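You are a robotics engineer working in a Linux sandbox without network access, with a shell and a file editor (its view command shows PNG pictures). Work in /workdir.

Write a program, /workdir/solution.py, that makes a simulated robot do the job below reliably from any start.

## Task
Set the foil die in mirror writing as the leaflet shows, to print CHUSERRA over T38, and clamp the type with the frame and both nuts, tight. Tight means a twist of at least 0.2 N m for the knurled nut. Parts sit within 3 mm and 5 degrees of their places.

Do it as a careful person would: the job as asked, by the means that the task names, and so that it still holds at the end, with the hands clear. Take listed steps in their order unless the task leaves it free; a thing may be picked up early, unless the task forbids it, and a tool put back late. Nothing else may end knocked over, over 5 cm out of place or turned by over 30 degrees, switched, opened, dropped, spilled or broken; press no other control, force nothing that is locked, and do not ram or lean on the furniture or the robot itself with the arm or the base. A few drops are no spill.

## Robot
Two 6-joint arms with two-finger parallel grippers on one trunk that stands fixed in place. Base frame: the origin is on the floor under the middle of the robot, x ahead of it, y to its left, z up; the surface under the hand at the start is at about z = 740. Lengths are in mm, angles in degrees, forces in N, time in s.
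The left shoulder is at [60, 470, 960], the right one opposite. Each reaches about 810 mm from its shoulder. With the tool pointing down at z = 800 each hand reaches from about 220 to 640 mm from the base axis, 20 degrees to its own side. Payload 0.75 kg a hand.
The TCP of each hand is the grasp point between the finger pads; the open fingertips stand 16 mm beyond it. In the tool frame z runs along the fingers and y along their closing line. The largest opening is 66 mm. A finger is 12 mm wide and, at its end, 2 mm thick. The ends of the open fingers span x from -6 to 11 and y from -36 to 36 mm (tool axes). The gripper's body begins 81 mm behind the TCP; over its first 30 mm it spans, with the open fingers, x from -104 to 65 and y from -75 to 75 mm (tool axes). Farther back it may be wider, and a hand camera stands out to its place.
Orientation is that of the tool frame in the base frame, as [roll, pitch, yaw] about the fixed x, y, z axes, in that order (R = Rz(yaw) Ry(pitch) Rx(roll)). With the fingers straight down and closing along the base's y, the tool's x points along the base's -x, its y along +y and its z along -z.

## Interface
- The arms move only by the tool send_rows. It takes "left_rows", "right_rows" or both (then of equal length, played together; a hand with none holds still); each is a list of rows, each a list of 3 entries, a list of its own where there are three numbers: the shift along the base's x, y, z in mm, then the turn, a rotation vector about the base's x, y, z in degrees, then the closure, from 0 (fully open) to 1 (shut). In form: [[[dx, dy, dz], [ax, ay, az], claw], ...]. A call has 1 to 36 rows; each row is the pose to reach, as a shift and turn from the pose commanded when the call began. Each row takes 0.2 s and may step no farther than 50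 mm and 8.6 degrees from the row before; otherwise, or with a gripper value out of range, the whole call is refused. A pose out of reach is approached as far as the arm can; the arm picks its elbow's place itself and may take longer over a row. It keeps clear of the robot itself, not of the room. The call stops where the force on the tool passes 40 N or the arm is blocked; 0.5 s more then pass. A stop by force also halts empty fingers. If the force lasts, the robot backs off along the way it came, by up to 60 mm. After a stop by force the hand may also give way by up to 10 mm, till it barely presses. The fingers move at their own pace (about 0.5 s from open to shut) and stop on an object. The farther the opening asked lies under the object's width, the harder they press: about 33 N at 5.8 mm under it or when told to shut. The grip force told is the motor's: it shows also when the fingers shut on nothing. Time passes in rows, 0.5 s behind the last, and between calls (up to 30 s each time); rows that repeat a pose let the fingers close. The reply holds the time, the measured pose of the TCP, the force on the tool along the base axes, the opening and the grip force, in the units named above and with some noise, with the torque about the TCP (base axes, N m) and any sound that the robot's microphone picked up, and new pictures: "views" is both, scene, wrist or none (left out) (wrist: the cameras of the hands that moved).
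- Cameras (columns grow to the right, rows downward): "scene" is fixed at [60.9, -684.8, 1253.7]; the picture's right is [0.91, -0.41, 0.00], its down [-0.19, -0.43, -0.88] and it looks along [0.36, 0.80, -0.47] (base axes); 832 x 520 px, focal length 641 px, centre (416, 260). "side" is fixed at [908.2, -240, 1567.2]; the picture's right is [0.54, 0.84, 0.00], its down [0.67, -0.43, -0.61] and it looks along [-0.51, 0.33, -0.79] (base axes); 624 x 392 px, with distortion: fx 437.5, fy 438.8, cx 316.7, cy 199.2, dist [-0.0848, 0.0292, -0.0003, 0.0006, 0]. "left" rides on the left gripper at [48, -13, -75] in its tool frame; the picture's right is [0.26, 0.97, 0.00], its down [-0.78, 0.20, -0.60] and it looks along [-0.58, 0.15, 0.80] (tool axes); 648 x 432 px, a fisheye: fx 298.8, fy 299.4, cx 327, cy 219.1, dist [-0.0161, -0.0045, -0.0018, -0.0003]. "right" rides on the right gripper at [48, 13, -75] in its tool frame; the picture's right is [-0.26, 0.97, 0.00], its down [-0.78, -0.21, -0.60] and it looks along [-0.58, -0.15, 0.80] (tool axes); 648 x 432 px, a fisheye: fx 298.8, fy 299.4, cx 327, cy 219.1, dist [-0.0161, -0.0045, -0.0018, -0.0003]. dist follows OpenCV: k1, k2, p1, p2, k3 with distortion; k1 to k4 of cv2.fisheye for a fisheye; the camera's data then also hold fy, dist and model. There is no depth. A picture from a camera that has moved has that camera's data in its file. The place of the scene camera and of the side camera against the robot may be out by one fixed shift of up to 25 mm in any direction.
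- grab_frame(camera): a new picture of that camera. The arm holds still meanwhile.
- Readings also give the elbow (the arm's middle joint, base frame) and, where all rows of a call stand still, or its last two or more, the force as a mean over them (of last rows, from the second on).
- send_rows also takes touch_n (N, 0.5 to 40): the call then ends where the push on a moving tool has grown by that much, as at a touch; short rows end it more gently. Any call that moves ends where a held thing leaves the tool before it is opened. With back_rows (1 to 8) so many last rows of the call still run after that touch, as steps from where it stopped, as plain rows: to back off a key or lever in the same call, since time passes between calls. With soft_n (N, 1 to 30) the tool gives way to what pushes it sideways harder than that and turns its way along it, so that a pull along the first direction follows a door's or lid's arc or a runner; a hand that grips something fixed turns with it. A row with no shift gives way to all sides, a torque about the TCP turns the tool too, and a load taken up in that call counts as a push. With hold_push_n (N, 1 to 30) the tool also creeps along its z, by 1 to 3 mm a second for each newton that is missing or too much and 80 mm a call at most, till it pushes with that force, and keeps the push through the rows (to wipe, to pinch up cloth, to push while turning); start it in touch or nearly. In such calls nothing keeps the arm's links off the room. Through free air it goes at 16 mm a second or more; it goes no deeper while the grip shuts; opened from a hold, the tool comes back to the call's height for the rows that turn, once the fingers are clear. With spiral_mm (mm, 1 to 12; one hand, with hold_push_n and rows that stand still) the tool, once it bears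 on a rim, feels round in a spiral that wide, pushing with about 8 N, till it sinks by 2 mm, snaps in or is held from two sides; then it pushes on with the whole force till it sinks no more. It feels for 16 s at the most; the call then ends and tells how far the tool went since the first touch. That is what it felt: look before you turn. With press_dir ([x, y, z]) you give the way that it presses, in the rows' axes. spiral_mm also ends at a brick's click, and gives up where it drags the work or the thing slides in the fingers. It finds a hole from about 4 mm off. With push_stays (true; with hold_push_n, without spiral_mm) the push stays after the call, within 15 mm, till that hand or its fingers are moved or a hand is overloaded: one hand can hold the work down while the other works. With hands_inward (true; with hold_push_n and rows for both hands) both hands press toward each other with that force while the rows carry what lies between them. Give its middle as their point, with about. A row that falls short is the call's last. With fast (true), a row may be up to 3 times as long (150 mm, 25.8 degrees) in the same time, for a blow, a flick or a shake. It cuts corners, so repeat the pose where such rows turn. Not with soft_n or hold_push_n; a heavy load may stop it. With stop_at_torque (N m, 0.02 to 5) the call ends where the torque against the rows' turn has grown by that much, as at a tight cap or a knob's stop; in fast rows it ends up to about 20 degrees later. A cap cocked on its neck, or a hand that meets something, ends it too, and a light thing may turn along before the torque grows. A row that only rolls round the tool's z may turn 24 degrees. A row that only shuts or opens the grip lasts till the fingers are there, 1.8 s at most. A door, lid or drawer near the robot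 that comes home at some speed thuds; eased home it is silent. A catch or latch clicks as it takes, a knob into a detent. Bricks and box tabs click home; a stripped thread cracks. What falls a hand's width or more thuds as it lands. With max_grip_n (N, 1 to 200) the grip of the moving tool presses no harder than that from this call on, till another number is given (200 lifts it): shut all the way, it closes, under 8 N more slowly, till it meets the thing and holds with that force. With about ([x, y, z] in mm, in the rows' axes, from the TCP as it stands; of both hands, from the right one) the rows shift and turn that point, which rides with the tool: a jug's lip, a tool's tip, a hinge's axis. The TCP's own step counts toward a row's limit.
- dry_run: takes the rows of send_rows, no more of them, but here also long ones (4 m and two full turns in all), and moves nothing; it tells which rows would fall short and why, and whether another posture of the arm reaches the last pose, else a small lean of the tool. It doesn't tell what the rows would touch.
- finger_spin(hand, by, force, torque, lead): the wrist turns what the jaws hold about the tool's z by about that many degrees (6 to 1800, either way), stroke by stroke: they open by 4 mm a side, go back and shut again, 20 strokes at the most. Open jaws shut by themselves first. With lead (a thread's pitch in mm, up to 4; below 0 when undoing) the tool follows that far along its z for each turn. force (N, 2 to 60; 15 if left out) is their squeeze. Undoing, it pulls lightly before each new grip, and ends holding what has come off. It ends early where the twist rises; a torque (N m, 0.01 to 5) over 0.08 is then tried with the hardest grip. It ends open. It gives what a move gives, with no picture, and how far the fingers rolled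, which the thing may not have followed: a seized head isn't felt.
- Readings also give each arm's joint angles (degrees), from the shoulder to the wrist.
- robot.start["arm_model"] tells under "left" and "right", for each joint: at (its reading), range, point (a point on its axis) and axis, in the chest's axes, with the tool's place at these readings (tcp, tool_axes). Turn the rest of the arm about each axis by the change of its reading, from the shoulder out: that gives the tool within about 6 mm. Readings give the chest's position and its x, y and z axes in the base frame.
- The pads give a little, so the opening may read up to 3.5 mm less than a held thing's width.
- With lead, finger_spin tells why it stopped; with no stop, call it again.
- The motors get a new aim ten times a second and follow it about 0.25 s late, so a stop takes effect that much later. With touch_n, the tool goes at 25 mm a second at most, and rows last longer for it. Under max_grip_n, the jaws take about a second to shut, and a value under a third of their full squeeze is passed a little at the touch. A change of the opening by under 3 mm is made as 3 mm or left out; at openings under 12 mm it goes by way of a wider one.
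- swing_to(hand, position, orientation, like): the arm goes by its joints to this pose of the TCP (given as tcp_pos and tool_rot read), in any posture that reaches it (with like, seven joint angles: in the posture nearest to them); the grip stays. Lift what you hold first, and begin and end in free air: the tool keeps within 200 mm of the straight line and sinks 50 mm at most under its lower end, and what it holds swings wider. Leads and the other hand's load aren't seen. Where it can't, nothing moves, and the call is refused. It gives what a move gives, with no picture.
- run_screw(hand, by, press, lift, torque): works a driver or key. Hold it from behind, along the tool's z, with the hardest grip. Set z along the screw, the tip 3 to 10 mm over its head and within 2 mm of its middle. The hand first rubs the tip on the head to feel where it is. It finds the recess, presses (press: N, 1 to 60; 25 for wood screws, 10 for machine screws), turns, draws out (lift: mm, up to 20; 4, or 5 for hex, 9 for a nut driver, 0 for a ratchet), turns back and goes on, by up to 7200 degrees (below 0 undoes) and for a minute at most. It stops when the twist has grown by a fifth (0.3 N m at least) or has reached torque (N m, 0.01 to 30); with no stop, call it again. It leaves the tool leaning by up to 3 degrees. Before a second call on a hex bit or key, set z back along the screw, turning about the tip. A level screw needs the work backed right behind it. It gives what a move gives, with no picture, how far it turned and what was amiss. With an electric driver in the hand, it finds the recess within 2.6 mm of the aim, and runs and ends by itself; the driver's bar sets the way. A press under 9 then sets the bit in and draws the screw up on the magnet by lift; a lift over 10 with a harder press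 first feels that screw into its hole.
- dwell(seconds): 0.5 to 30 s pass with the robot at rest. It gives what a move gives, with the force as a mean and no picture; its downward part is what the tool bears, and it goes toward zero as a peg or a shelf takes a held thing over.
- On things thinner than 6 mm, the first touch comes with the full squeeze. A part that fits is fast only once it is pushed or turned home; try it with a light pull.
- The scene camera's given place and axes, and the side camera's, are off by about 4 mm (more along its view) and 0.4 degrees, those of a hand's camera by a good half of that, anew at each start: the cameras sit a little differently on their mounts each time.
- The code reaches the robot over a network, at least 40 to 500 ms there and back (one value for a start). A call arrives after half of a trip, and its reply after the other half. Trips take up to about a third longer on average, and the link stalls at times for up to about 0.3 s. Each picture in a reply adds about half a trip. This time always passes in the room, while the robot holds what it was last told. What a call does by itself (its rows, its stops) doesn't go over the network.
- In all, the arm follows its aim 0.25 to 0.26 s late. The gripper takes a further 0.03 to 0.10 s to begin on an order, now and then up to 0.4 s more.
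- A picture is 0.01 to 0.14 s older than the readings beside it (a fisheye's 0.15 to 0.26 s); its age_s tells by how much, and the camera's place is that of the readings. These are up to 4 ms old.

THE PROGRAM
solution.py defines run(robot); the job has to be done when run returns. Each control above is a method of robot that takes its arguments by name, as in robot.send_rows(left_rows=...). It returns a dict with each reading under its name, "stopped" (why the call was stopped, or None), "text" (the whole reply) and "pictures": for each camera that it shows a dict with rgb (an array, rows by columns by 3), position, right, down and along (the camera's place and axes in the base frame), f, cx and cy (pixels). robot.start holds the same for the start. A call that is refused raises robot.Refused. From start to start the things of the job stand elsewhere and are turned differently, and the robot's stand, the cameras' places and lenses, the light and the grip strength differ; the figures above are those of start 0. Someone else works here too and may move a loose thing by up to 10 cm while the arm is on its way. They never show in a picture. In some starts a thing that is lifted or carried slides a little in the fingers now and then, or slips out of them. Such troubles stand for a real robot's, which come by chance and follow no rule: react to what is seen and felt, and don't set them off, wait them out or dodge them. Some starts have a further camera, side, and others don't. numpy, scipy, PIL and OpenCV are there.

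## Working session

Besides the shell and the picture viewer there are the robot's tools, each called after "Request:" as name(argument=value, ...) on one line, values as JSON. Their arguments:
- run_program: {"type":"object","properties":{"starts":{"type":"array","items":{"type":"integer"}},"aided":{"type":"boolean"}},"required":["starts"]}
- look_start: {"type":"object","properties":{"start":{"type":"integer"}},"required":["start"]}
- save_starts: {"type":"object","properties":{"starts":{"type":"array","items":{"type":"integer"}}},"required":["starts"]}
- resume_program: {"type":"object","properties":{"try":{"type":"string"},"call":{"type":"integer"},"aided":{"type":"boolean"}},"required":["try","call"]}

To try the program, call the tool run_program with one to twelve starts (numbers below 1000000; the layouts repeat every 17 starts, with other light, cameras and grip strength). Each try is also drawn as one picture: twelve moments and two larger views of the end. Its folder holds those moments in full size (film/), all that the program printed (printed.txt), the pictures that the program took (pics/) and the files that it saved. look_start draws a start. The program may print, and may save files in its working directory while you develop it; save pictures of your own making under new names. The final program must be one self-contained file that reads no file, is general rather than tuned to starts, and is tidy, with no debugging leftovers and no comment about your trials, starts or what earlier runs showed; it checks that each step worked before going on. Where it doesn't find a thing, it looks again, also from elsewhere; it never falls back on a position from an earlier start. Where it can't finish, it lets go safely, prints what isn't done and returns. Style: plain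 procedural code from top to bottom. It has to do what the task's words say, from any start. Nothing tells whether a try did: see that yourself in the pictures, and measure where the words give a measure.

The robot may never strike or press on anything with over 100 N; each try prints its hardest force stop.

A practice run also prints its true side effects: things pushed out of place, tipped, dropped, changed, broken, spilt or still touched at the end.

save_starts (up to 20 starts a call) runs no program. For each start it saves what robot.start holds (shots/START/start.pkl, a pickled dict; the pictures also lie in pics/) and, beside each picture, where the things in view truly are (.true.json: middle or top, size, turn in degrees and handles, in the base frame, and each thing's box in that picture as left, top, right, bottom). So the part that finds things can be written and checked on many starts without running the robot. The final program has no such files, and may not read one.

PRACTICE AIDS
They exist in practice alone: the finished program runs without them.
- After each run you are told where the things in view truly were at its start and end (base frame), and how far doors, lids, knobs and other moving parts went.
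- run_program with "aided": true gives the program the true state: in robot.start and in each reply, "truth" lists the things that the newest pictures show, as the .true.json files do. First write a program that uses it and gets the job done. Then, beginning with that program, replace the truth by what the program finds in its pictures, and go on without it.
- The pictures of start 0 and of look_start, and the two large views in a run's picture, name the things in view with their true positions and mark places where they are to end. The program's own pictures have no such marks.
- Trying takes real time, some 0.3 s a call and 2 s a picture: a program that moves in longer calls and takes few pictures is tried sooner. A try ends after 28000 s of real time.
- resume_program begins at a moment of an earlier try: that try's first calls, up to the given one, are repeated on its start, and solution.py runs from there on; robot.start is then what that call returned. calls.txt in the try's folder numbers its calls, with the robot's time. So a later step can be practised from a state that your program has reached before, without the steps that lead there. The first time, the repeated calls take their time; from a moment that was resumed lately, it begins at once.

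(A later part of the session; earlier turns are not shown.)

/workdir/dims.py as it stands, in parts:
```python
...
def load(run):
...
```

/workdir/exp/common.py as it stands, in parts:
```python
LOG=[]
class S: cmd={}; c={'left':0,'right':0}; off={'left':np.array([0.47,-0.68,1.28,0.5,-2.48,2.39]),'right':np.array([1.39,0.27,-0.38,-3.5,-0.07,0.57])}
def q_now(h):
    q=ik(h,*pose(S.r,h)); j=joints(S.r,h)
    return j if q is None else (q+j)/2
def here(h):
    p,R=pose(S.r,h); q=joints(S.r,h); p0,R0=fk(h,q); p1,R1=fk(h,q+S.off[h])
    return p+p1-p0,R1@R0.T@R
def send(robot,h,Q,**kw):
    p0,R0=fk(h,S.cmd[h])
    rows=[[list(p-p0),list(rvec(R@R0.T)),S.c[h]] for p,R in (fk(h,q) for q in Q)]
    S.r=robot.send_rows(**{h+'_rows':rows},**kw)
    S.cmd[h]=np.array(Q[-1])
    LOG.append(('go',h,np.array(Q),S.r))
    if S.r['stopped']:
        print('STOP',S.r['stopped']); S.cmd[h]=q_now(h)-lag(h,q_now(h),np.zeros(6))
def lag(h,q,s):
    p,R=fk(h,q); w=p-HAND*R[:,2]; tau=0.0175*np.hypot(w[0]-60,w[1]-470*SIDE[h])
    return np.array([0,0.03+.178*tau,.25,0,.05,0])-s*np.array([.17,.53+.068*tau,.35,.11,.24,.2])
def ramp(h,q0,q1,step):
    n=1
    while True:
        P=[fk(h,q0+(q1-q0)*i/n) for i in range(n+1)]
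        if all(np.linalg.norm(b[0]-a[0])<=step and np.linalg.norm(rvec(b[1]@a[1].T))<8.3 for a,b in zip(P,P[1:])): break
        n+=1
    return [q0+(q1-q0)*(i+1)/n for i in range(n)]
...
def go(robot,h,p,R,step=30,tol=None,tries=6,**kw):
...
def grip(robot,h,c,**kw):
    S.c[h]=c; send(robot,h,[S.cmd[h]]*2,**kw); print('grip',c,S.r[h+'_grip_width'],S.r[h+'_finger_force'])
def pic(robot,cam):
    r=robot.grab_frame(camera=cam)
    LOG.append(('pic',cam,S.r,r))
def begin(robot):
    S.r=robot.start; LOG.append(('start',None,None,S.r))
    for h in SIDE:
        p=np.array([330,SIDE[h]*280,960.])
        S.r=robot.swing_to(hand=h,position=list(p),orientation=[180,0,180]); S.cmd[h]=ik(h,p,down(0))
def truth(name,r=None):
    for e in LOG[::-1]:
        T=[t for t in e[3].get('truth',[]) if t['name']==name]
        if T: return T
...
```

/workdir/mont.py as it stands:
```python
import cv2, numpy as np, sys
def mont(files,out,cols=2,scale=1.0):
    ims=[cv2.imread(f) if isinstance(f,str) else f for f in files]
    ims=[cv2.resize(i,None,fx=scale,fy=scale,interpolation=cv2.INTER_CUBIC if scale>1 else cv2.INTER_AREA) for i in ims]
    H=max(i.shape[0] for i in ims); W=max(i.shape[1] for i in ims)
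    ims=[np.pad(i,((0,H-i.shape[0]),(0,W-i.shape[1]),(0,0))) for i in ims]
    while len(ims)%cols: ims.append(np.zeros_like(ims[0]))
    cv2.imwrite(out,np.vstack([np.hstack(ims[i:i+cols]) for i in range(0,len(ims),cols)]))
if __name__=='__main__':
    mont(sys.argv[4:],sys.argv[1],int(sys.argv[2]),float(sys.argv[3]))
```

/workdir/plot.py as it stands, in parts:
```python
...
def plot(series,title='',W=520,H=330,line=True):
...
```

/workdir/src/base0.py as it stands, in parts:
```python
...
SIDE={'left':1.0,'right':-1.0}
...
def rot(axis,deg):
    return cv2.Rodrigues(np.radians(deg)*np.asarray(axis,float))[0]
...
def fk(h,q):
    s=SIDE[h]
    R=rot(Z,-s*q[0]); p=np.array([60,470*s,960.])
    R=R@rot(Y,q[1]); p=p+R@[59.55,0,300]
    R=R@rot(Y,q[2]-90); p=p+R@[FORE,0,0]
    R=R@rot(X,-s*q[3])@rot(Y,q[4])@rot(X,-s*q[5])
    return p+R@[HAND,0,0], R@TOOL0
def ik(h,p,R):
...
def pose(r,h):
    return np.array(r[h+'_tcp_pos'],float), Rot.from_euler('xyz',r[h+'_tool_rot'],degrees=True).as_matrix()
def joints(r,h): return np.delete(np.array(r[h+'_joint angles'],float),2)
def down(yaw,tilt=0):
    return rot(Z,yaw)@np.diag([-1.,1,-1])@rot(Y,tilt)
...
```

View /workdir/v/a.png

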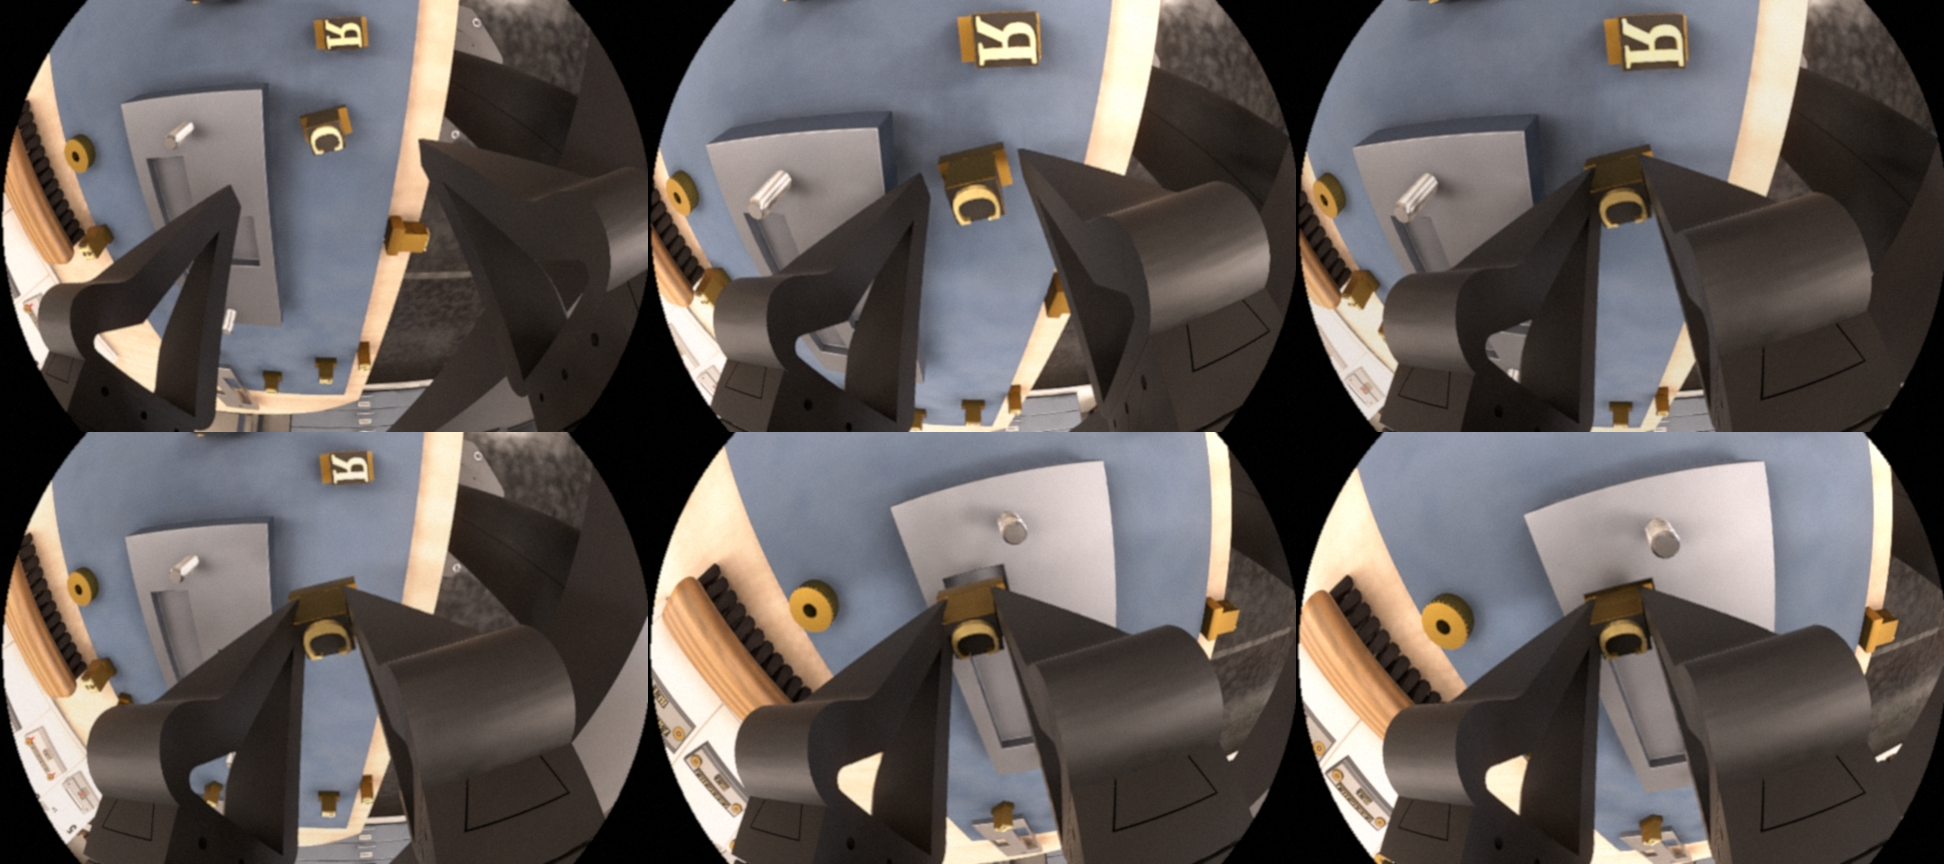

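```bash
cd /workdir; cat > exp/e3.py <<'E'
def rep(robot,h,p,R,d):
    qt=ik(h,np.array(p,float),R)-S.off[h]; a=qt-lag(h,qt,np.sign(d))
    for k in range(5):
        send(robot,h,ramp(h,S.cmd[h],a-d,30)+[a-d]+[a-d*u for u in (.6,.3,.1,0,0)]); e=q_now(h)-qt
        print('rep',here(h)[0]-p,e)
def show(r):
    print(r['text'][:900].split('left_tcp')[0],r['stopped'])
def main(robot):
    begin(robot); h='right'
    R=down(90)
    go(robot,h,[400,-60,860],R)
    rep(robot,h,[400,-60,850],R,np.array([1.5,3,-1.5,1.5,1.5,1.5]))
    rep(robot,h,[400,-60,850],R,np.array([.8,2.2,1.,.8,.8,.8]))
    go(robot,h,[330,-280,900],down(0))
    h='left'
    c=np.array([452,337.,0]); R=down(93-180)
    go(robot,h,c+[0,0,830],R,tol=2); pic(robot,h)
    go(robot,h,c+[0,0,790],R,tol=1.5); pic(robot,h)
    go(robot,h,c+[0,0,767],R,step=8); print(here(h)[0]); pic(robot,h)
    grip(robot,h,1); go(robot,h,c+[0,0,850],R); pic(robot,h); print(truth('clamp frame'),here(h)[0],S.r[h+'_grip_width'])
    RH=rot(Z,-90.3); tH=np.array([388.1,20.6,748]); R=down(-90.3)
    go(robot,h,tH+[0,0,100],R); go(robot,h,tH+[0,0,66],R,tol=1); pic(robot,h); print(truth('clamp frame'),here(h)[0])
    d=np.array(truth('clamp frame')[0]['centre'])-here(h)[0]; d[2]=0
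    go(robot,h,tH-d+[0,0,66],R,tol=1); pic(robot,h); print(truth('clamp frame'),here(h)[0])
    go(robot,h,tH-d+[0,0,40],R,step=5); pic(robot,h); print(truth('clamp frame'),here(h)[0])
    grip(robot,h,0); go(robot,h,tH+[0,0,100],R); pic(robot,h); print(truth('clamp frame'))
    go(robot,h,[330,280,900],down(0))
    h='right'; c=np.array([315,-196.,0]); R=down(45)
    go(robot,h,c+[0,0,820],R); grip(robot,h,.35); go(robot,h,c+[0,0,767],R,tol=1.5,step=12); grip(robot,h,1)
    go(robot,h,c+[0,0,840],R); pic(robot,h); print(truth('knurled nut'),here(h)[0])
    t=tH+RH@[75,0,0]
    go(robot,h,t+[0,0,90],R); go(robot,h,t+[0,0,66],R,tol=.7); pic(robot,h); print(truth('knurled nut'),here(h)[0],t)
    go(robot,h,t+[0,0,56],R,step=3); pic(robot,h); print(truth('knurled nut'),here(h)[0],t)
    for k in range(4):
        S.r=robot.finger_spin(hand=h,by=720 if k<2 else 1800,force=15,torque=.3,lead=1.0); LOG.append(('spin',h,None,S.r)); print(S.r['text'][:400]); print({k:v for k,v in S.r.items() if not k.startswith(('left','chest','text','truth'))})
        pic(robot,h); print(truth('knurled nut'),here(h)[0],truth('type holder'))
E
cat src/base0.py exp/common.py exp/e3.py > solution.py
```

```text
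(no output)
```

Request:
run_program(starts=[13], aided=true)

```text
start 13: the program ran to its end; ended at 131 s after 65 calls; force stops 0; side effects: none; picture: runs/006_start13/film.png
truly, at the start (base frame, mm): type holder middle [388.0, 21.0, 768.0], turned -90.0 degrees; letter c type middle [318.0, -50.0, 762.0], turned -73.0 degrees; letter h type middle [505.0, 35.0, 762.0], turned 100.0 degrees; letter u type middle [259.0, 29.0, 747.0], turned -178.0 degrees; letter s type middle [269.0, 195.0, 754.0], turned 4.0 degrees; letter e type middle [444.0, 214.0, 762.0], turned 135.0 degrees; letter r type middle [496.0, 115.0, 762.0], turned 91.0 degrees; letter r type middle [312.0, -98.0, 762.0], turned 97.0 degrees; letter a type middle [455.0, -224.0, 762.0], turned 35.0 degrees; letter t type middle [333.0, -151.0, 762.0], turned -146.0 degrees; figure three type middle [496.0, 78.0, 762.0], turned -9.0 degrees; figure eight type middle [468.0, -298.0, 762.0], turned -70.0 degrees; clamp frame middle [452.0, 337.0, 752.0], turned 93.0 degrees; knurled nut middle [491.0, -40.0, 753.0], turned -136.0 degrees; knurled nut middle [315.0, -196.0, 753.0], turned -35.0 degrees; letter o type middle [374.0, 260.0, 762.0], turned -90.0 degrees
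truly, at the end (base frame, mm): type holder middle [388.0, 21.0, 768.0], turned -90.0 degrees; letter c type middle [318.0, -50.0, 762.0], turned -73.0 degrees; letter h type middle [505.0, 35.0, 762.0], turned 100.0 degrees; letter u type middle [259.0, 29.0, 747.0], turned -178.0 degrees; letter s type middle [269.0, 195.0, 754.0], turned 4.0 degrees; letter e type middle [444.0, 214.0, 762.0], turned 135.0 degrees; letter r type middle [496.0, 115.0, 762.0], turned 91.0 degrees; letter r type middle [312.0, -98.0, 762.0], turned 97.0 degrees; letter a type middle [455.0, -224.0, 762.0], turned 35.0 degrees; letter t type middle [333.0, -151.0, 762.0], turned -146.0 degrees; figure three type middle [496.0, 78.0, 762.0], turned -9.0 degrees; figure eight type middle [468.0, -298.0, 762.0], turned -70.0 degrees; clamp frame middle [458.0, -74.0, 767.0], turned -16.0 degrees; knurled nut middle [491.0, -40.0, 753.0], turned -136.0 degrees; knurled nut middle [390.0, -71.0, 789.0], turned -162.0 degrees; figure six type middle [372.0, -124.0, 762.0], turned -90.0 degrees
]
left_wrist_torque: [-0.1, -0.14, 0.02]
left_grip_width: 65.9
left_finger_force: 0.0
left_joint angles: [34.2, 2.9, 0.0, 117.2, -0.3, 61.2, 32.5]
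left_elbow: [122.0, 427.9, 1257.0]
right_tcp_pos: [393.1, -63.8, 819.0]
right_tool_rot: [-176.8, 0.2, 
{'stopped': 'the jaws are shut, and hold nothing', 'clock': 126.7, 'right_tcp_pos': [393.1, -63.8, 819.0], 'right_tool_rot': [-176.8, 0.2, 52.7], 'right_force': [1.0, 0.7, -0.4], 'right_mean force': [0.6, 0.71, -0.59], 'right_wrist_torque': [0.07, -0.09, 0.02], 'right_grip_width': 0.0, 'right_finger_force': 12.8, 'right_joint angles': [49.4, 43.7, 0.0, 69.3, 3.5, 67.4, 175.3], 'right_elbow': [222.9, -280.1, 1135.9], 'fingers rolled': 0.0, 'strokes': 0, 'pictures': {}}
[{'name': 'knurled nut', 'centre': [491.0, -40.0, 753.0], 'size': [26.0, 26.0, 10.0], 'yaw': -136.0, 'tilt': 0, 'foot_top_z': [748.0, 758.0]}, {'name': 'knurled nut', 'centre': [390.0, -71.0, 789.0], 'size': [26.0, 26.0, 10.0], 'yaw': -162.0, 'tilt': 12, 'foot_top_z': [781.0, 798.0]}] [392.85 -61.76 818.03] [{'name': 'type holder', 'centre': [388.0, 21.0, 768.0], 'size': [185.0, 80.0, 40.0], 'yaw': -90.0, 'tilt': 0, 'foot_top_z': [748.0, 788.0]}]
clock: 129.9
left_tcp_pos: [333.3, 285.0, 906.6]
left_tool_rot: [179.1, -0.9, 178.2]
left_force: [-1.0, 0.7, 0.5]
left_mean force: [-1.61, 1.13, 0.03]
left_wrist_torque: [-0.08, -0.08, 0.0]
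left_grip_width: 65.9
left_finger_force: 0.2
left_joint angles: [34.2, 2.9, 0.0, 117.1, -0.3, 61.3, 32.6]
left_elbow: [122.0, 427.9, 1257.0]
right_tcp_pos: [393.1, -63.8, 819.1]
right_tool_rot: [-176.7, 0.2, 52
{'stopped': 'the jaws are shut, and hold nothing', 'clock': 129.9, 'right_tcp_pos': [393.1, -63.8, 819.1], 'right_tool_rot': [-176.7, 0.2, 52.7], 'right_force': [0.0, 0.7, -1.0], 'right_mean force': [0.49, 0.61, -0.36], 'right_wrist_torque': [0.05, -0.1, -0.02], 'right_grip_width': 0.0, 'right_finger_force': 12.7, 'right_joint angles': [49.4, 43.7, 0.0, 69.3, 3.5, 67.4, 175.3], 'right_elbow': [222.9, -280.1, 1135.9], 'fingers rolled': 0.0, 'strokes': 0, 'pictures': {}}
[{'name': 'knurled nut', 'centre': [491.0, -40.0, 753.0], 'size': [26.0, 26.0, 10.0], 'yaw': -136.0, 'tilt': 0, 'foot_top_z': [748.0, 758.0]}, {'name': 'knurled nut', 'centre': [390.0, -71.0, 789.0], 'size': [26.0, 26.0, 10.0], 'yaw': -162.0, 'tilt': 12, 'foot_top_z': [781.0, 798.0]}] [392.85 -61.76 818.13] [{'name': 'type holder', 'centre': [388.0, 21.0, 768.0], 'size': [185.0, 80.0, 40.0], 'yaw': -90.0, 'tilt': 0, 'foot_top_z': [748.0, 788.0]}]
```

```bash
cd /workdir; cut -c1-330 runs/006_start13/printed.txt | grep -v '^left_\|^right_' | head -60; python3 mont.py v/a.png 4 .75 $(ls runs/006_start13/pics/*.png | grep -v 000_ | head -12)
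```

```text
rep [-0.43 -1.57  1.6 ] [-0.03 -0.62  0.81 -0.17 -0.47  0.21]
rep [-0.24 -0.89  1.38] [-0.04 -0.49  0.63 -0.05 -0.37 -0.07]
rep [-0.36  1.31  1.47] [ 0.14 -0.02 -0.24 -0.05  0.14  0.27]
rep [-1.17  0.81  1.76] [ 0.14 -0.3   0.23  0.04 -0.13  0.1 ]
rep [-0.14 -0.12  0.95] [-0.02 -0.1   0.02  0.01  0.14  0.05]
rep [-2.12 -0.42 -1.23] [ 0.17 -0.07  0.4  -0.1  -0.02  0.26]
rep [-1.94  0.3  -0.43] [ 0.24 -0.08  0.23 -0.1  -0.02  0.33]
rep [-1.31 -0.61 -0.32] [ 0.13 -0.06  0.13 -0.15  0.24  0.12]
rep [-2.01 -2.42 -2.03] [ 0.04 -0.24  0.81 -0.09 -0.18 -0.08]
rep [-1.64 -0.53 -0.07] [ 0.06 -0.22  0.46  0.1  -0.1  -0.04]
go [1.3] [ 0.48 -1.24  0.07] [0.09 0.06 0.02]
go [1.6 1.7 2.5 1.2] [-0.65 -0.2  -0.98] [ 0.12  0.15 -0.03]
[451.75 336.38 767.53]
grip 1 59.4 33.3
[{'name': 'clamp frame', 'centre': [450.0, 339.0, 834.0], 'size': [180.0, 60.0, 8.0], 'yaw': 93.0, 'tilt': 1, 'foot_top_z': [829.0, 838.0]}] [449.93 338.25 846.72] 59.4
go [0.3] [-0.17  0.23 -0.01] [ 0.04  0.09 -0.13]
[{'name': 'clamp frame', 'centre': [387.0, 20.0, 800.0], 'size': [180.0, 60.0, 8.0], 'yaw': 90.0, 'tilt': 1, 'foot_top_z': [795.0, 805.0]}] [387.93  20.83 813.99]
go [1.3 2.5 2.3 1.1 1.8 1.2 0.9] [-0.79 -0.3  -0.22] [ 0.04  0.08 -0.03]
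[{'name': 'clamp frame', 'centre': [388.0, 20.0, 800.0], 'size': [180.0, 60.0, 8.0], 'yaw': 90.0, 'tilt': 1, 'foot_top_z': [795.0, 805.0]}] [388.24  21.13 813.78]
[{'name': 'clamp frame', 'centre': [392.0, 17.0, 792.0], 'size': [180.0, 60.0, 8.0], 'yaw': 90.0, 'tilt': 0, 'foot_top_z': [788.0, 796.0]}] [392.51  18.33 805.31]
grip 0 65.9 0.2
[{'name': 'clamp frame', 'centre': [394.0, 20.0, 789.0], 'size': [180.0, 60.0, 8.0], 'yaw': 90.0, 'tilt': 35, 'foot_top_z': [768.0, 809.0]}]
grip 0.35 42.9 0.1
go [0.2] [-0.08 -0.22 -0.  ] [0.36 0.11 0.06]
grip 1 23.0 33.0
[{'name': 'knurled nut', 'centre': [491.0, -40.0, 753.0], 'size': [26.0, 26.0, 10.0], 'yaw': -136.0, 'tilt': 0, 'foot_top_z': [748.0, 758.0]}, {'name': 'knurled nut', 'centre': [316.0, -193.0, 825.0], 'size': [26.0, 26.0, 10.0], 'yaw': -22.0, 'tilt': 1, 'foot_top_z': [820.0, 830.0]}] [ 314.6  -195.72  838.94]
go [1.7 0.8 0.7 0.6] [-0.3   0.37  0.29] [0.26 0.05 0.19]
[{'name': 'knurled nut', 'centre': [491.0, -40.0, 753.0], 'size': [26.0, 26.0, 10.0], 'yaw': -136.0, 'tilt': 0, 'foot_top_z': [748.0, 758.0]}, {'name': 'knurled nut', 'centre': [390.0, -52.0, 801.0], 'size': [26.0, 26.0, 10.0], 'yaw': -22.0, 'tilt': 0, 'foot_top_z': [796.0, 806.0]}] [387.41 -54.03 814.29] [387.71 -54.4  748.  ]
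[{'name': 'knurled nut', 'centre': [491.0, -40.0, 753.0], 'size': [26.0, 26.0, 10.0], 'yaw': -136.0, 'tilt': 0, 'foot_top_z': [748.0, 758.0]}, {'name': 'knurled nut', 'centre': [391.0, -51.0, 801.0], 'size': [26.0, 26.0, 10.0], 'yaw': -22.0, 'tilt': 1, 'foot_top_z': [796.0, 806.0]}] [388.47 -53.17 814.11] [387.71 -54.4  748.  ]
clock: 120.4
{'stopped': 'the grip shut on nothing', 'clock': 120.4, 'right_tcp_pos': [393.3, -63.7, 819.0], 'right_tool_rot': [-176.8, 0.2, 52.7], 'right_force': [0.9, 1.3, -1.3], 'right_mean force': [0.83, 1.16, -0.42], 'right_wrist_torque': [0.07, -0.18, 0.0], 'right_grip_width': 0.0, 'right_finger_force': 12.6, 'right_joint angles': [49.
[{'name': 'knurled nut', 'centre': [491.0, -40.0, 753.0], 'size': [26.0, 26.0, 10.0], 'yaw': -136.0, 'tilt': 0, 'foot_top_z': [748.0, 758.0]}, {'name': 'knurled nut', 'centre': [390.0, -71.0, 789.0], 'size': [26.0, 26.0, 10.0], 'yaw': -162.0, 'tilt': 12, 'foot_top_z': [781.0, 798.0]}] [393.05 -61.66 818.03] [{'name': 'type holde
clock: 123.5
{'stopped': 'the jaws are shut, and hold nothing', 'clock': 123.5, 'right_tcp_pos': [393.2, -63.8, 819.0], 'right_tool_rot': [-176.8, 0.2, 52.7], 'right_force': [0.5, 1.2, -0.6], 'right_mean force': [0.76, 0.91, -0.77], 'right_wrist_torque': [0.07, -0.08, -0.04], 'right_grip_width': 0.0, 'right_finger_force': 12.8, 'right_joint 
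[{'name': 'knurled nut', 'centre': [491.0, -40.0, 753.0], 'size': [26.0, 26.0, 10.0], 'yaw': -136.0, 'tilt': 0, 'foot_top_z': [748.0, 758.0]}, {'name': 'knurled nut', 'centre': [390.0, -71.0, 789.0], 'size': [26.0, 26.0, 10.0], 'yaw': -162.0, 'tilt': 12, 'foot_top_z': [781.0, 798.0]}] [392.95 -61.76 818.03] [{'name': 'type holde
clock: 126.7
{'stopped': 'the jaws are shut, and hold nothing', 'clock': 126.7, 'right_tcp_pos': [393.1, -63.8, 819.0], 'right_tool_rot': [-176.8, 0.2, 52.7], 'right_force': [1.0, 0.7, -0.4], 'right_mean force': [0.6, 0.71, -0.59], 'right_wrist_torque': [0.07, -0.09, 0.02], 'right_grip_width': 0.0, 'right_finger_force': 12.8, 'right_joint an
[{'name': 'knurled nut', 'centre': [491.0, -40.0, 753.0], 'size': [26.0, 26.0, 10.0], 'yaw': -136.0, 'tilt': 0, 'foot_top_z': [748.0, 758.0]}, {'name': 'knurled nut', 'centre': [390.0, -71.0, 789.0], 'size': [26.0, 26.0, 10.0], 'yaw': -162.0, 'tilt': 12, 'foot_top_z': [781.0, 798.0]}] [392.85 -61.76 818.03] [{'name': 'type holde
clock: 129.9
{'stopped': 'the jaws are shut, and hold nothing', 'clock': 129.9, 'right_tcp_pos': [393.1, -63.8, 819.1], 'right_tool_rot': [-176.7, 0.2, 52.7], 'right_force': [0.0, 0.7, -1.0], 'right_mean force': [0.49, 0.61, -0.36], 'right_wrist_torque': [0.05, -0.1, -0.02], 'right_grip_width': 0.0, 'right_finger_force': 12.7, 'right_joint a
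[{'name': 'knurled nut', 'centre': [491.0, -40.0, 753.0], 'size': [26.0, 26.0, 10.0], 'yaw': -136.0, 'tilt': 0, 'foot_top_z': [748.0, 758.0]}, {'name': 'knurled nut', 'centre': [390.0, -71.0, 789.0], 'size': [26.0, 26.0, 10.0], 'yaw': -162.0, 'tilt': 12, 'foot_top_z': [781.0, 798.0]}] [392.85 -61.76 818.13] [{'name': 'type holde
```

View /workdir/v/a.png

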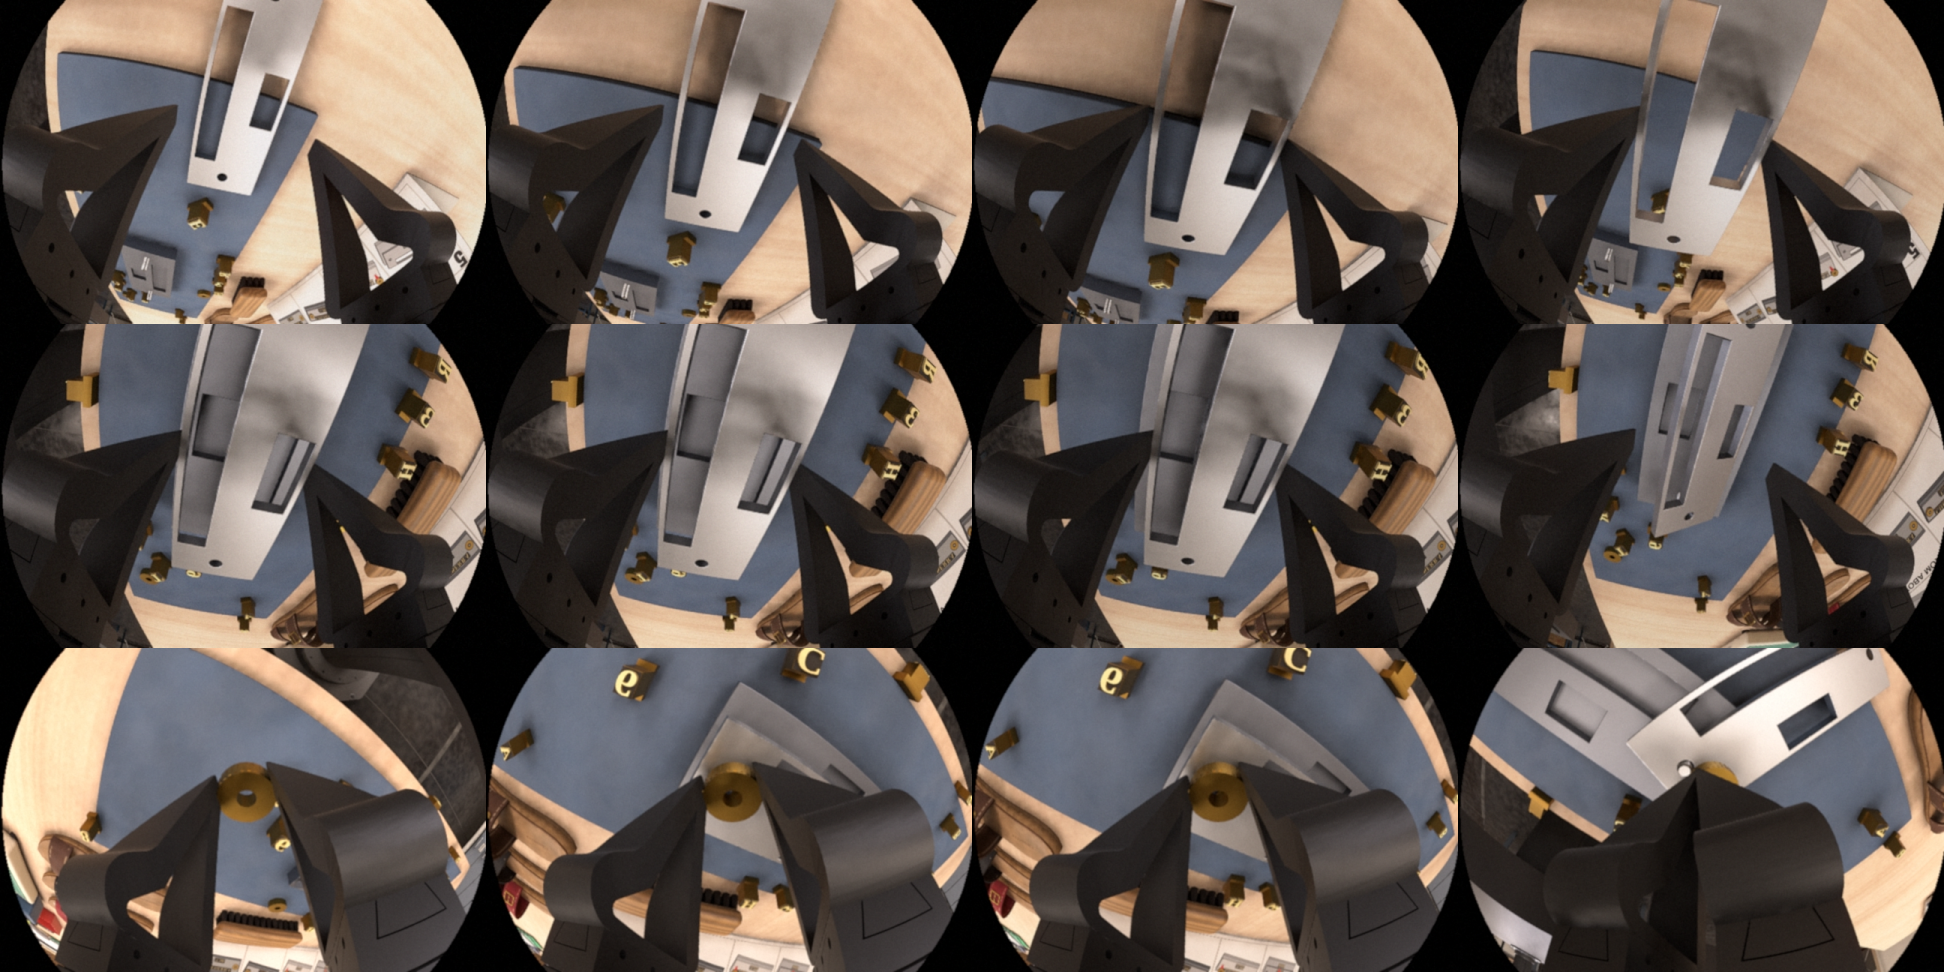

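```bash
cd /workdir; cat > t.py <<'E'
exec(open('src/base0.py').read())
import plot,mont
D=[]
for run in ['004_start13','004_start0','004_start8','005_start13','006_start13']:
    try: L=pickle.load(open(f'runs/{run}/log.pkl','rb'))
    except Exception as e: print(e); continue
    prev={}
    for e in L:
        if e[0]!='go': continue
        h=e[1]; q=ik(h,*pose(e[3],h)); j=joints(e[3],h)
        if q is None: continue
        q=(q+j)/2
        if h in prev: D.append((run,h,prev[h][0],prev[h][1],e[2],q))
        prev[h]=(e[2][-1],q)
print(len(D))
ims=[]
for i in range(6):
    S=[]
    for run in ['004_start13','004_start0','004_start8','005_start13','006_start13']:
        d=[x for x in D if x[0]==run]
        if d: S.append(([np.arcsinh((x[4][-1][i]-x[3][i])) for x in d],[x[5][i]-x[4][-1][i] for x in d]))
    ims.append(plot.plot(S,f'joint {i}: lag vs asinh(cmd-q_before)',line=False))
mont.mont(ims,'v/a.png',3)
def lag(h,q,s):
    p,R=fk(h,q); w=p-HAND*R[:,2]; tau=0.0175*np.hypot(w[0]-60,w[1]-470*SIDE[h])
    return np.array([0,0.03+.178*tau,.25,0,.05,0])-s*np.array([.17,.53+.068*tau,.35,.11,.24,.2])
E=np.array([x[5]-x[4][-1]-lag(x[1],x[5],np.sign(x[5]-x[3])) for x in D if (np.abs(x[5]-x[3])[[1,2,4]]>.5).all()])
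E=E[np.abs(E).max(1)<1.5]
print(len(E),E.mean(0),E.std(0)); print(np.corrcoef(E.T))
E
python3 t.py
```

```text
[Errno 2] No such file or directory: 'runs/004_start0/log.pkl'
[Errno 2] No such file or directory: 'runs/004_start8/log.pkl'
370Traceback (most recent call last):
  File "/workdir/t.py", line 22, in <module>
    ims.append(plot.plot(S,f'joint {i}: lag vs asinh(cmd-q_before)',line=False))
               ~~~~~~~~~^^^^^^^^^^^^^^^^^^^^^^^^^^^^^^^^^^^^^^^^^^^^^^^^^^^^^^^
  File "/workdir/plot.py", line 5, in plot
    xs=np.concatenate([np.asarray(s[0],float) for s in series]); ys=np.concatenate([np.asarray(s[1],float) for s in series])
ValueError: all the input arrays must have same number of dimensions, but the array at index 0 has 2 dimension(s) and the array at index 1 has 1 dimension(s)
```

View /workdir/v/a.png

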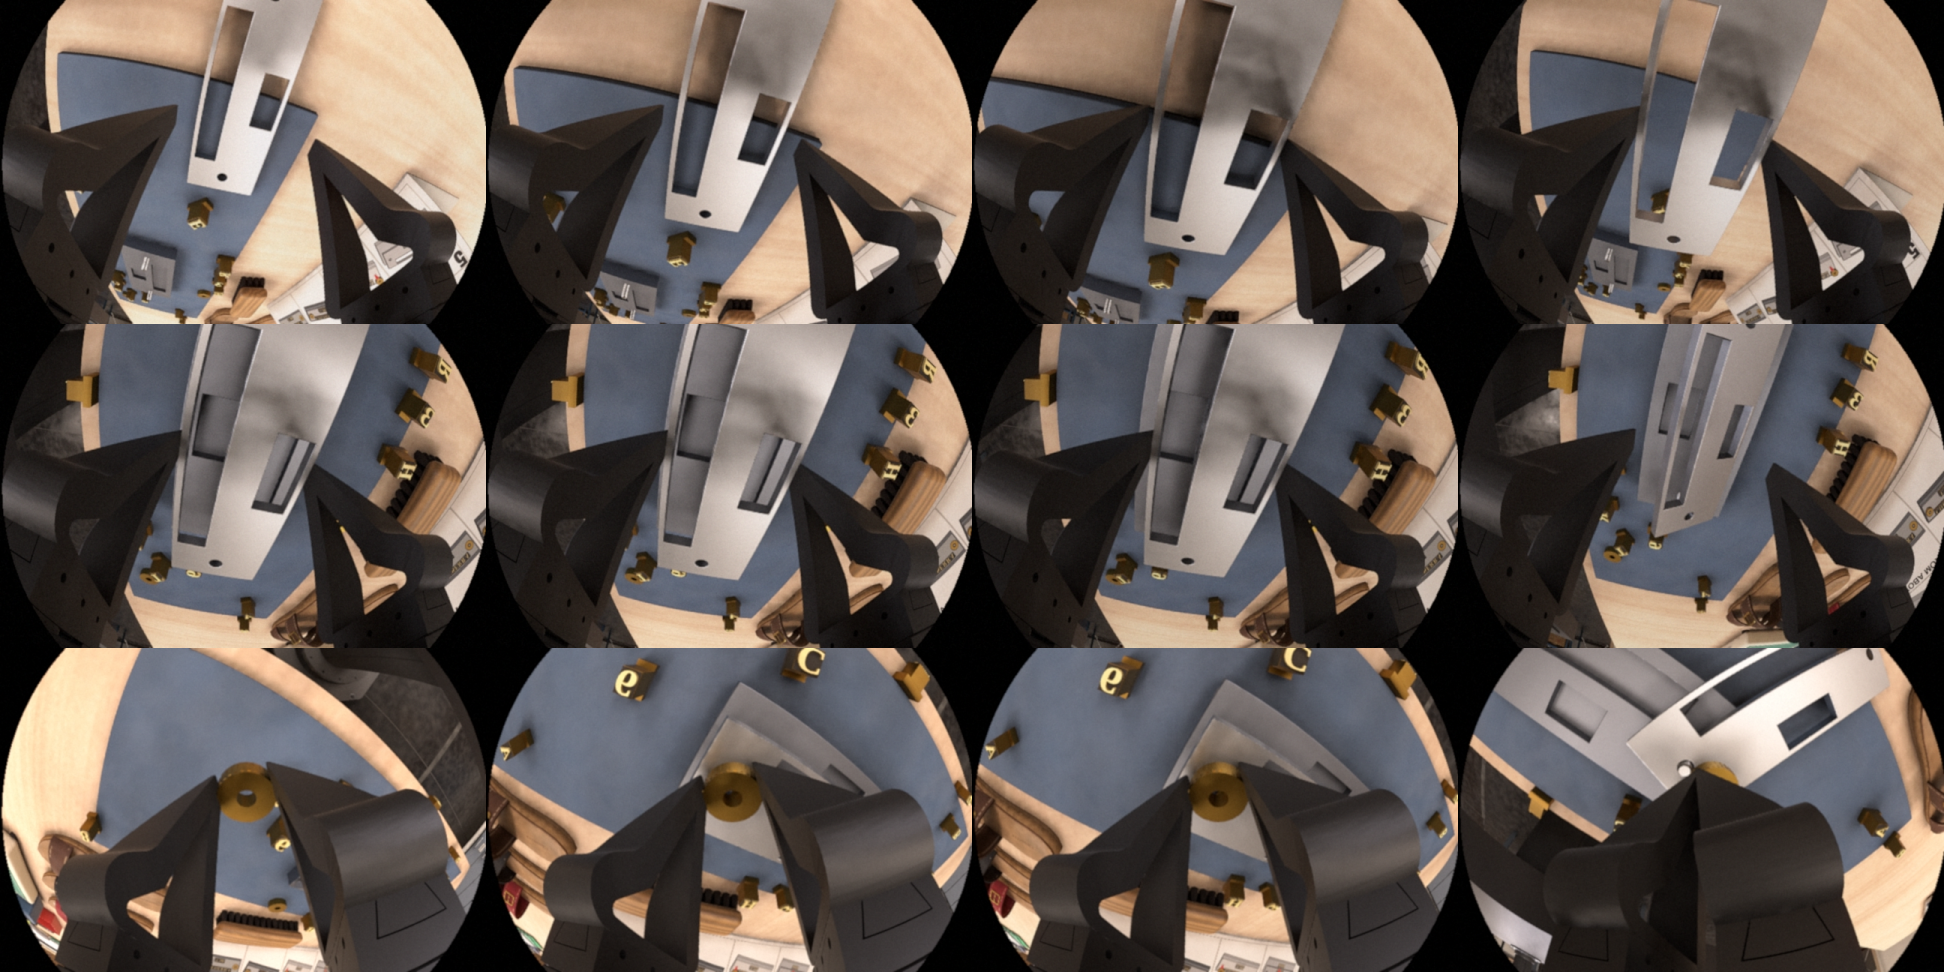

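```bash
cd /workdir; sed -i "s/if e\[0\]!='go': continue/if e[0]!='go': continue\n        if run.startswith('004'): e=(e[0],e[1],[ik(e[1],*e[2][-1])] if not isinstance(e[2],np.ndarray) else e[2],e[3])/" t.py; python3 - <<'E'
import pickle
L=pickle.load(open('/workdir/runs/004_start13/log.pkl','rb'))
e=[e for e in L if e[0]=='go'][3]; print(type(e[2]),len(e[2]),e[2][-1])
E
python3 t.py
```

```text
<class 'list'> 1 (array([326.83610368, 199.24396593, 880.83404175]), array([[-0.9999646 , -0.00562816, -0.00625472],
       [-0.00561822,  0.99998293, -0.00160598],
       [ 0.00626365, -0.00157078, -0.99997915]]))
[Errno 2] No such file or directory: 'runs/004_start0/log.pkl'
[Errno 2] No such file or directory: 'runs/004_start8/log.pkl'
370
81 [ 0.02 -0.08  0.07 -0.01 -0.05 -0.03] [0.14 0.17 0.29 0.19 0.27 0.28]
[[ 1.   -0.13  0.02 -0.54 -0.07  0.67]
 [-0.13  1.   -0.72 -0.02  0.52 -0.06]
 [ 0.02 -0.72  1.    0.01 -0.79 -0.  ]
 [-0.54 -0.02  0.01  1.    0.04 -0.63]
 [-0.07  0.52 -0.79  0.04  1.   -0.1 ]
 [ 0.67 -0.06 -0.   -0.63 -0.1   1.  ]]
```

```bash
cd /workdir; cat > exp/e4.py <<'E'
def main(robot):
    begin(robot); h='right'
    R=down(90); p=np.array([400,-60,850.])
    go(robot,h,p,R); a=S.cmd[h].copy(); out={}
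    def rec(k): out.setdefault(k,[]).append(np.r_[pose(S.r,h)[0],q_now(h)-a,S.r['clock']])
    for k in range(12): send(robot,h,[a]); rec('zero')
    for k in range(12): send(robot,h,[a+.002*(-1)**k]); rec('tiny')
    for k in range(8): send(robot,h,[a+.002*(-1)**k*i for i in range(10)]); rec('tiny10')
    d=np.array([1.5,3,-1.5,1.5,1.5,1.5])
    for k in range(8): send(robot,h,[a-d,a-d,a-d,a]); rec('step')
    for k in range(8): send(robot,h,[a-d,a-d,a-d]+[a-d*u for u in (.6,.3,.1,0,0,0,0,0,0)]); rec('still')
    for k in range(8): send(robot,h,[a-d,a-d,a-d]+[a-d*u for u in np.linspace(1,0,20)]); rec('slow')
    for k in range(8): send(robot,h,[a-d,a-d]); send(robot,h,[a],touch_n=30); rec('touch')
    for k in range(8):
        send(robot,h,[a-d,a-d]); pp,RR=fk(h,a); S.r=robot.swing_to(hand=h,position=list(pp),orientation=list(Rot.from_matrix(RR).as_euler('xyz',degrees=True))); S.cmd[h]=a.copy(); rec('swing')
    for k,v in out.items():
        v=np.array(v); print(k,v[:,:9].mean(0),v[:,:9].std(0),np.diff(v[:,9]).mean())
    pickle.dump(out,open('out.pkl','wb'))
E
cat src/base0.py exp/common.py exp/e4.py > solution.py
```

```text
(no output)
```

Request:
run_program(starts=[13])

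```text
start 13: the program ran to its end; ended at 194 s after 91 calls; force stops 0; side effects: none; picture: runs/007_start13/film.png
truly, at the start (base frame, mm): type holder middle [388.0, 21.0, 768.0], turned -90.0 degrees; letter c type middle [318.0, -50.0, 762.0], turned -73.0 degrees; letter h type middle [505.0, 35.0, 762.0], turned 100.0 degrees; letter u type middle [259.0, 29.0, 747.0], turned -178.0 degrees; letter s type middle [269.0, 195.0, 754.0], turned 4.0 degrees; letter e type middle [444.0, 214.0, 762.0], turned 135.0 degrees; letter r type middle [496.0, 115.0, 762.0], turned 91.0 degrees; letter r type middle [312.0, -98.0, 762.0], turned 97.0 degrees; letter a type middle [455.0, -224.0, 762.0], turned 35.0 degrees; letter t type middle [333.0, -151.0, 762.0], turned -146.0 degrees; figure three type middle [496.0, 78.0, 762.0], turned -9.0 degrees; figure eight type middle [468.0, -298.0, 762.0], turned -70.0 degrees; clamp frame middle [452.0, 337.0, 752.0], turned 93.0 degrees; knurled nut middle [491.0, -40.0, 753.0], turned -136.0 degrees; knurled nut middle [315.0, -196.0, 753.0], turned -35.0 degrees; letter o type middle [374.0, 260.0, 762.0], turned -90.0 degrees
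truly, at the end (base frame, mm): type holder middle [388.0, 21.0, 768.0], turned -90.0 degrees; letter c type middle [318.0, -50.0, 762.0], turned -73.0 degrees; letter h type middle [505.0, 35.0, 762.0], turned 100.0 degrees; letter u type middle [259.0, 29.0, 747.0], turned -178.0 degrees; letter s type middle [269.0, 195.0, 754.0], turned 4.0 degrees; letter e type middle [444.0, 214.0, 762.0], turned 135.0 degrees; letter r type middle [496.0, 115.0, 762.0], turned 91.0 degrees; letter r type middle [312.0, -98.0, 762.0], turned 97.0 degrees; letter a type middle [455.0, -224.0, 762.0], turned 35.0 degrees; letter t type middle [333.0, -151.0, 762.0], turned -146.0 degrees; figure three type middle [496.0, 78.0, 762.0], turned -9.0 degrees; figure eight type middle [468.0, -298.0, 762.0], turned -70.0 degrees; clamp frame middle [452.0, 337.0, 752.0], turned 93.0 degrees; knurled nut middle [491.0, -40.0, 753.0], turned -136.0 degrees; knurled nut middle [315.0, -196.0, 753.0], turned -35.0 degrees; figure six type middle [372.0, -124.0, 762.0], turned -90.0 degrees
zero [400.78 -63.25 852.11  -0.35   0.42   0.57  -0.03   0.08   0.13] [0.08 0.28 0.23 0.03 0.08 0.1  0.03 0.06 0.01] 1.1909090909090911
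tiny [399.78 -61.42 851.23  -0.16   0.7    0.22  -0.     0.22   0.13] [0.4  0.55 0.2  0.07 0.06 0.08 0.01 0.04 0.01] 1.1909090909090911
tiny10 [399.01 -60.9  849.61  -0.07   0.93   0.12   0.01   0.27   0.14] [0.28 0.09 0.61 0.03 0.06 0.04 0.02 0.02 0.01] 2.971428571428571
step [400.31 -62.27 851.65  -0.17   0.32   0.82  -0.24  -0.39  -0.29] [0.83 0.89 0.68 0.09 0.28 0.52 0.12 0.36 0.15] 1.7714285714285711
still [399.66 -61.59 852.21  -0.07   0.33   0.7   -0.24  -0.22  -0.14] [0.47 0.4  0.42 0.05 0.14 0.23 0.09 0.23 0.15] 3.3714285714285706
slow [399.93 -61.54 852.15  -0.1    0.39   0.59  -0.2   -0.13  -0.2 ] [0.51 0.34 0.73 0.03 0.14 0.22 0.06 0.16 0.11] 5.5857142857142845
touch [399.45 -61.74 852.39  -0.07   0.2    0.91  -0.21  -0.38  -0.17] [0.51 0.74 1.19 0.09 0.19 0.26 0.11 0.23 0.19] 3.4285714285714284
swing [400.15 -62.06 852.69  -0.14   0.25   0.77  -0.25  -0.29  -0.24] [0.28 0.22 0.24 0.04 0.11 0.18 0.08 0.2  0.14] 2.5999999999999983
```

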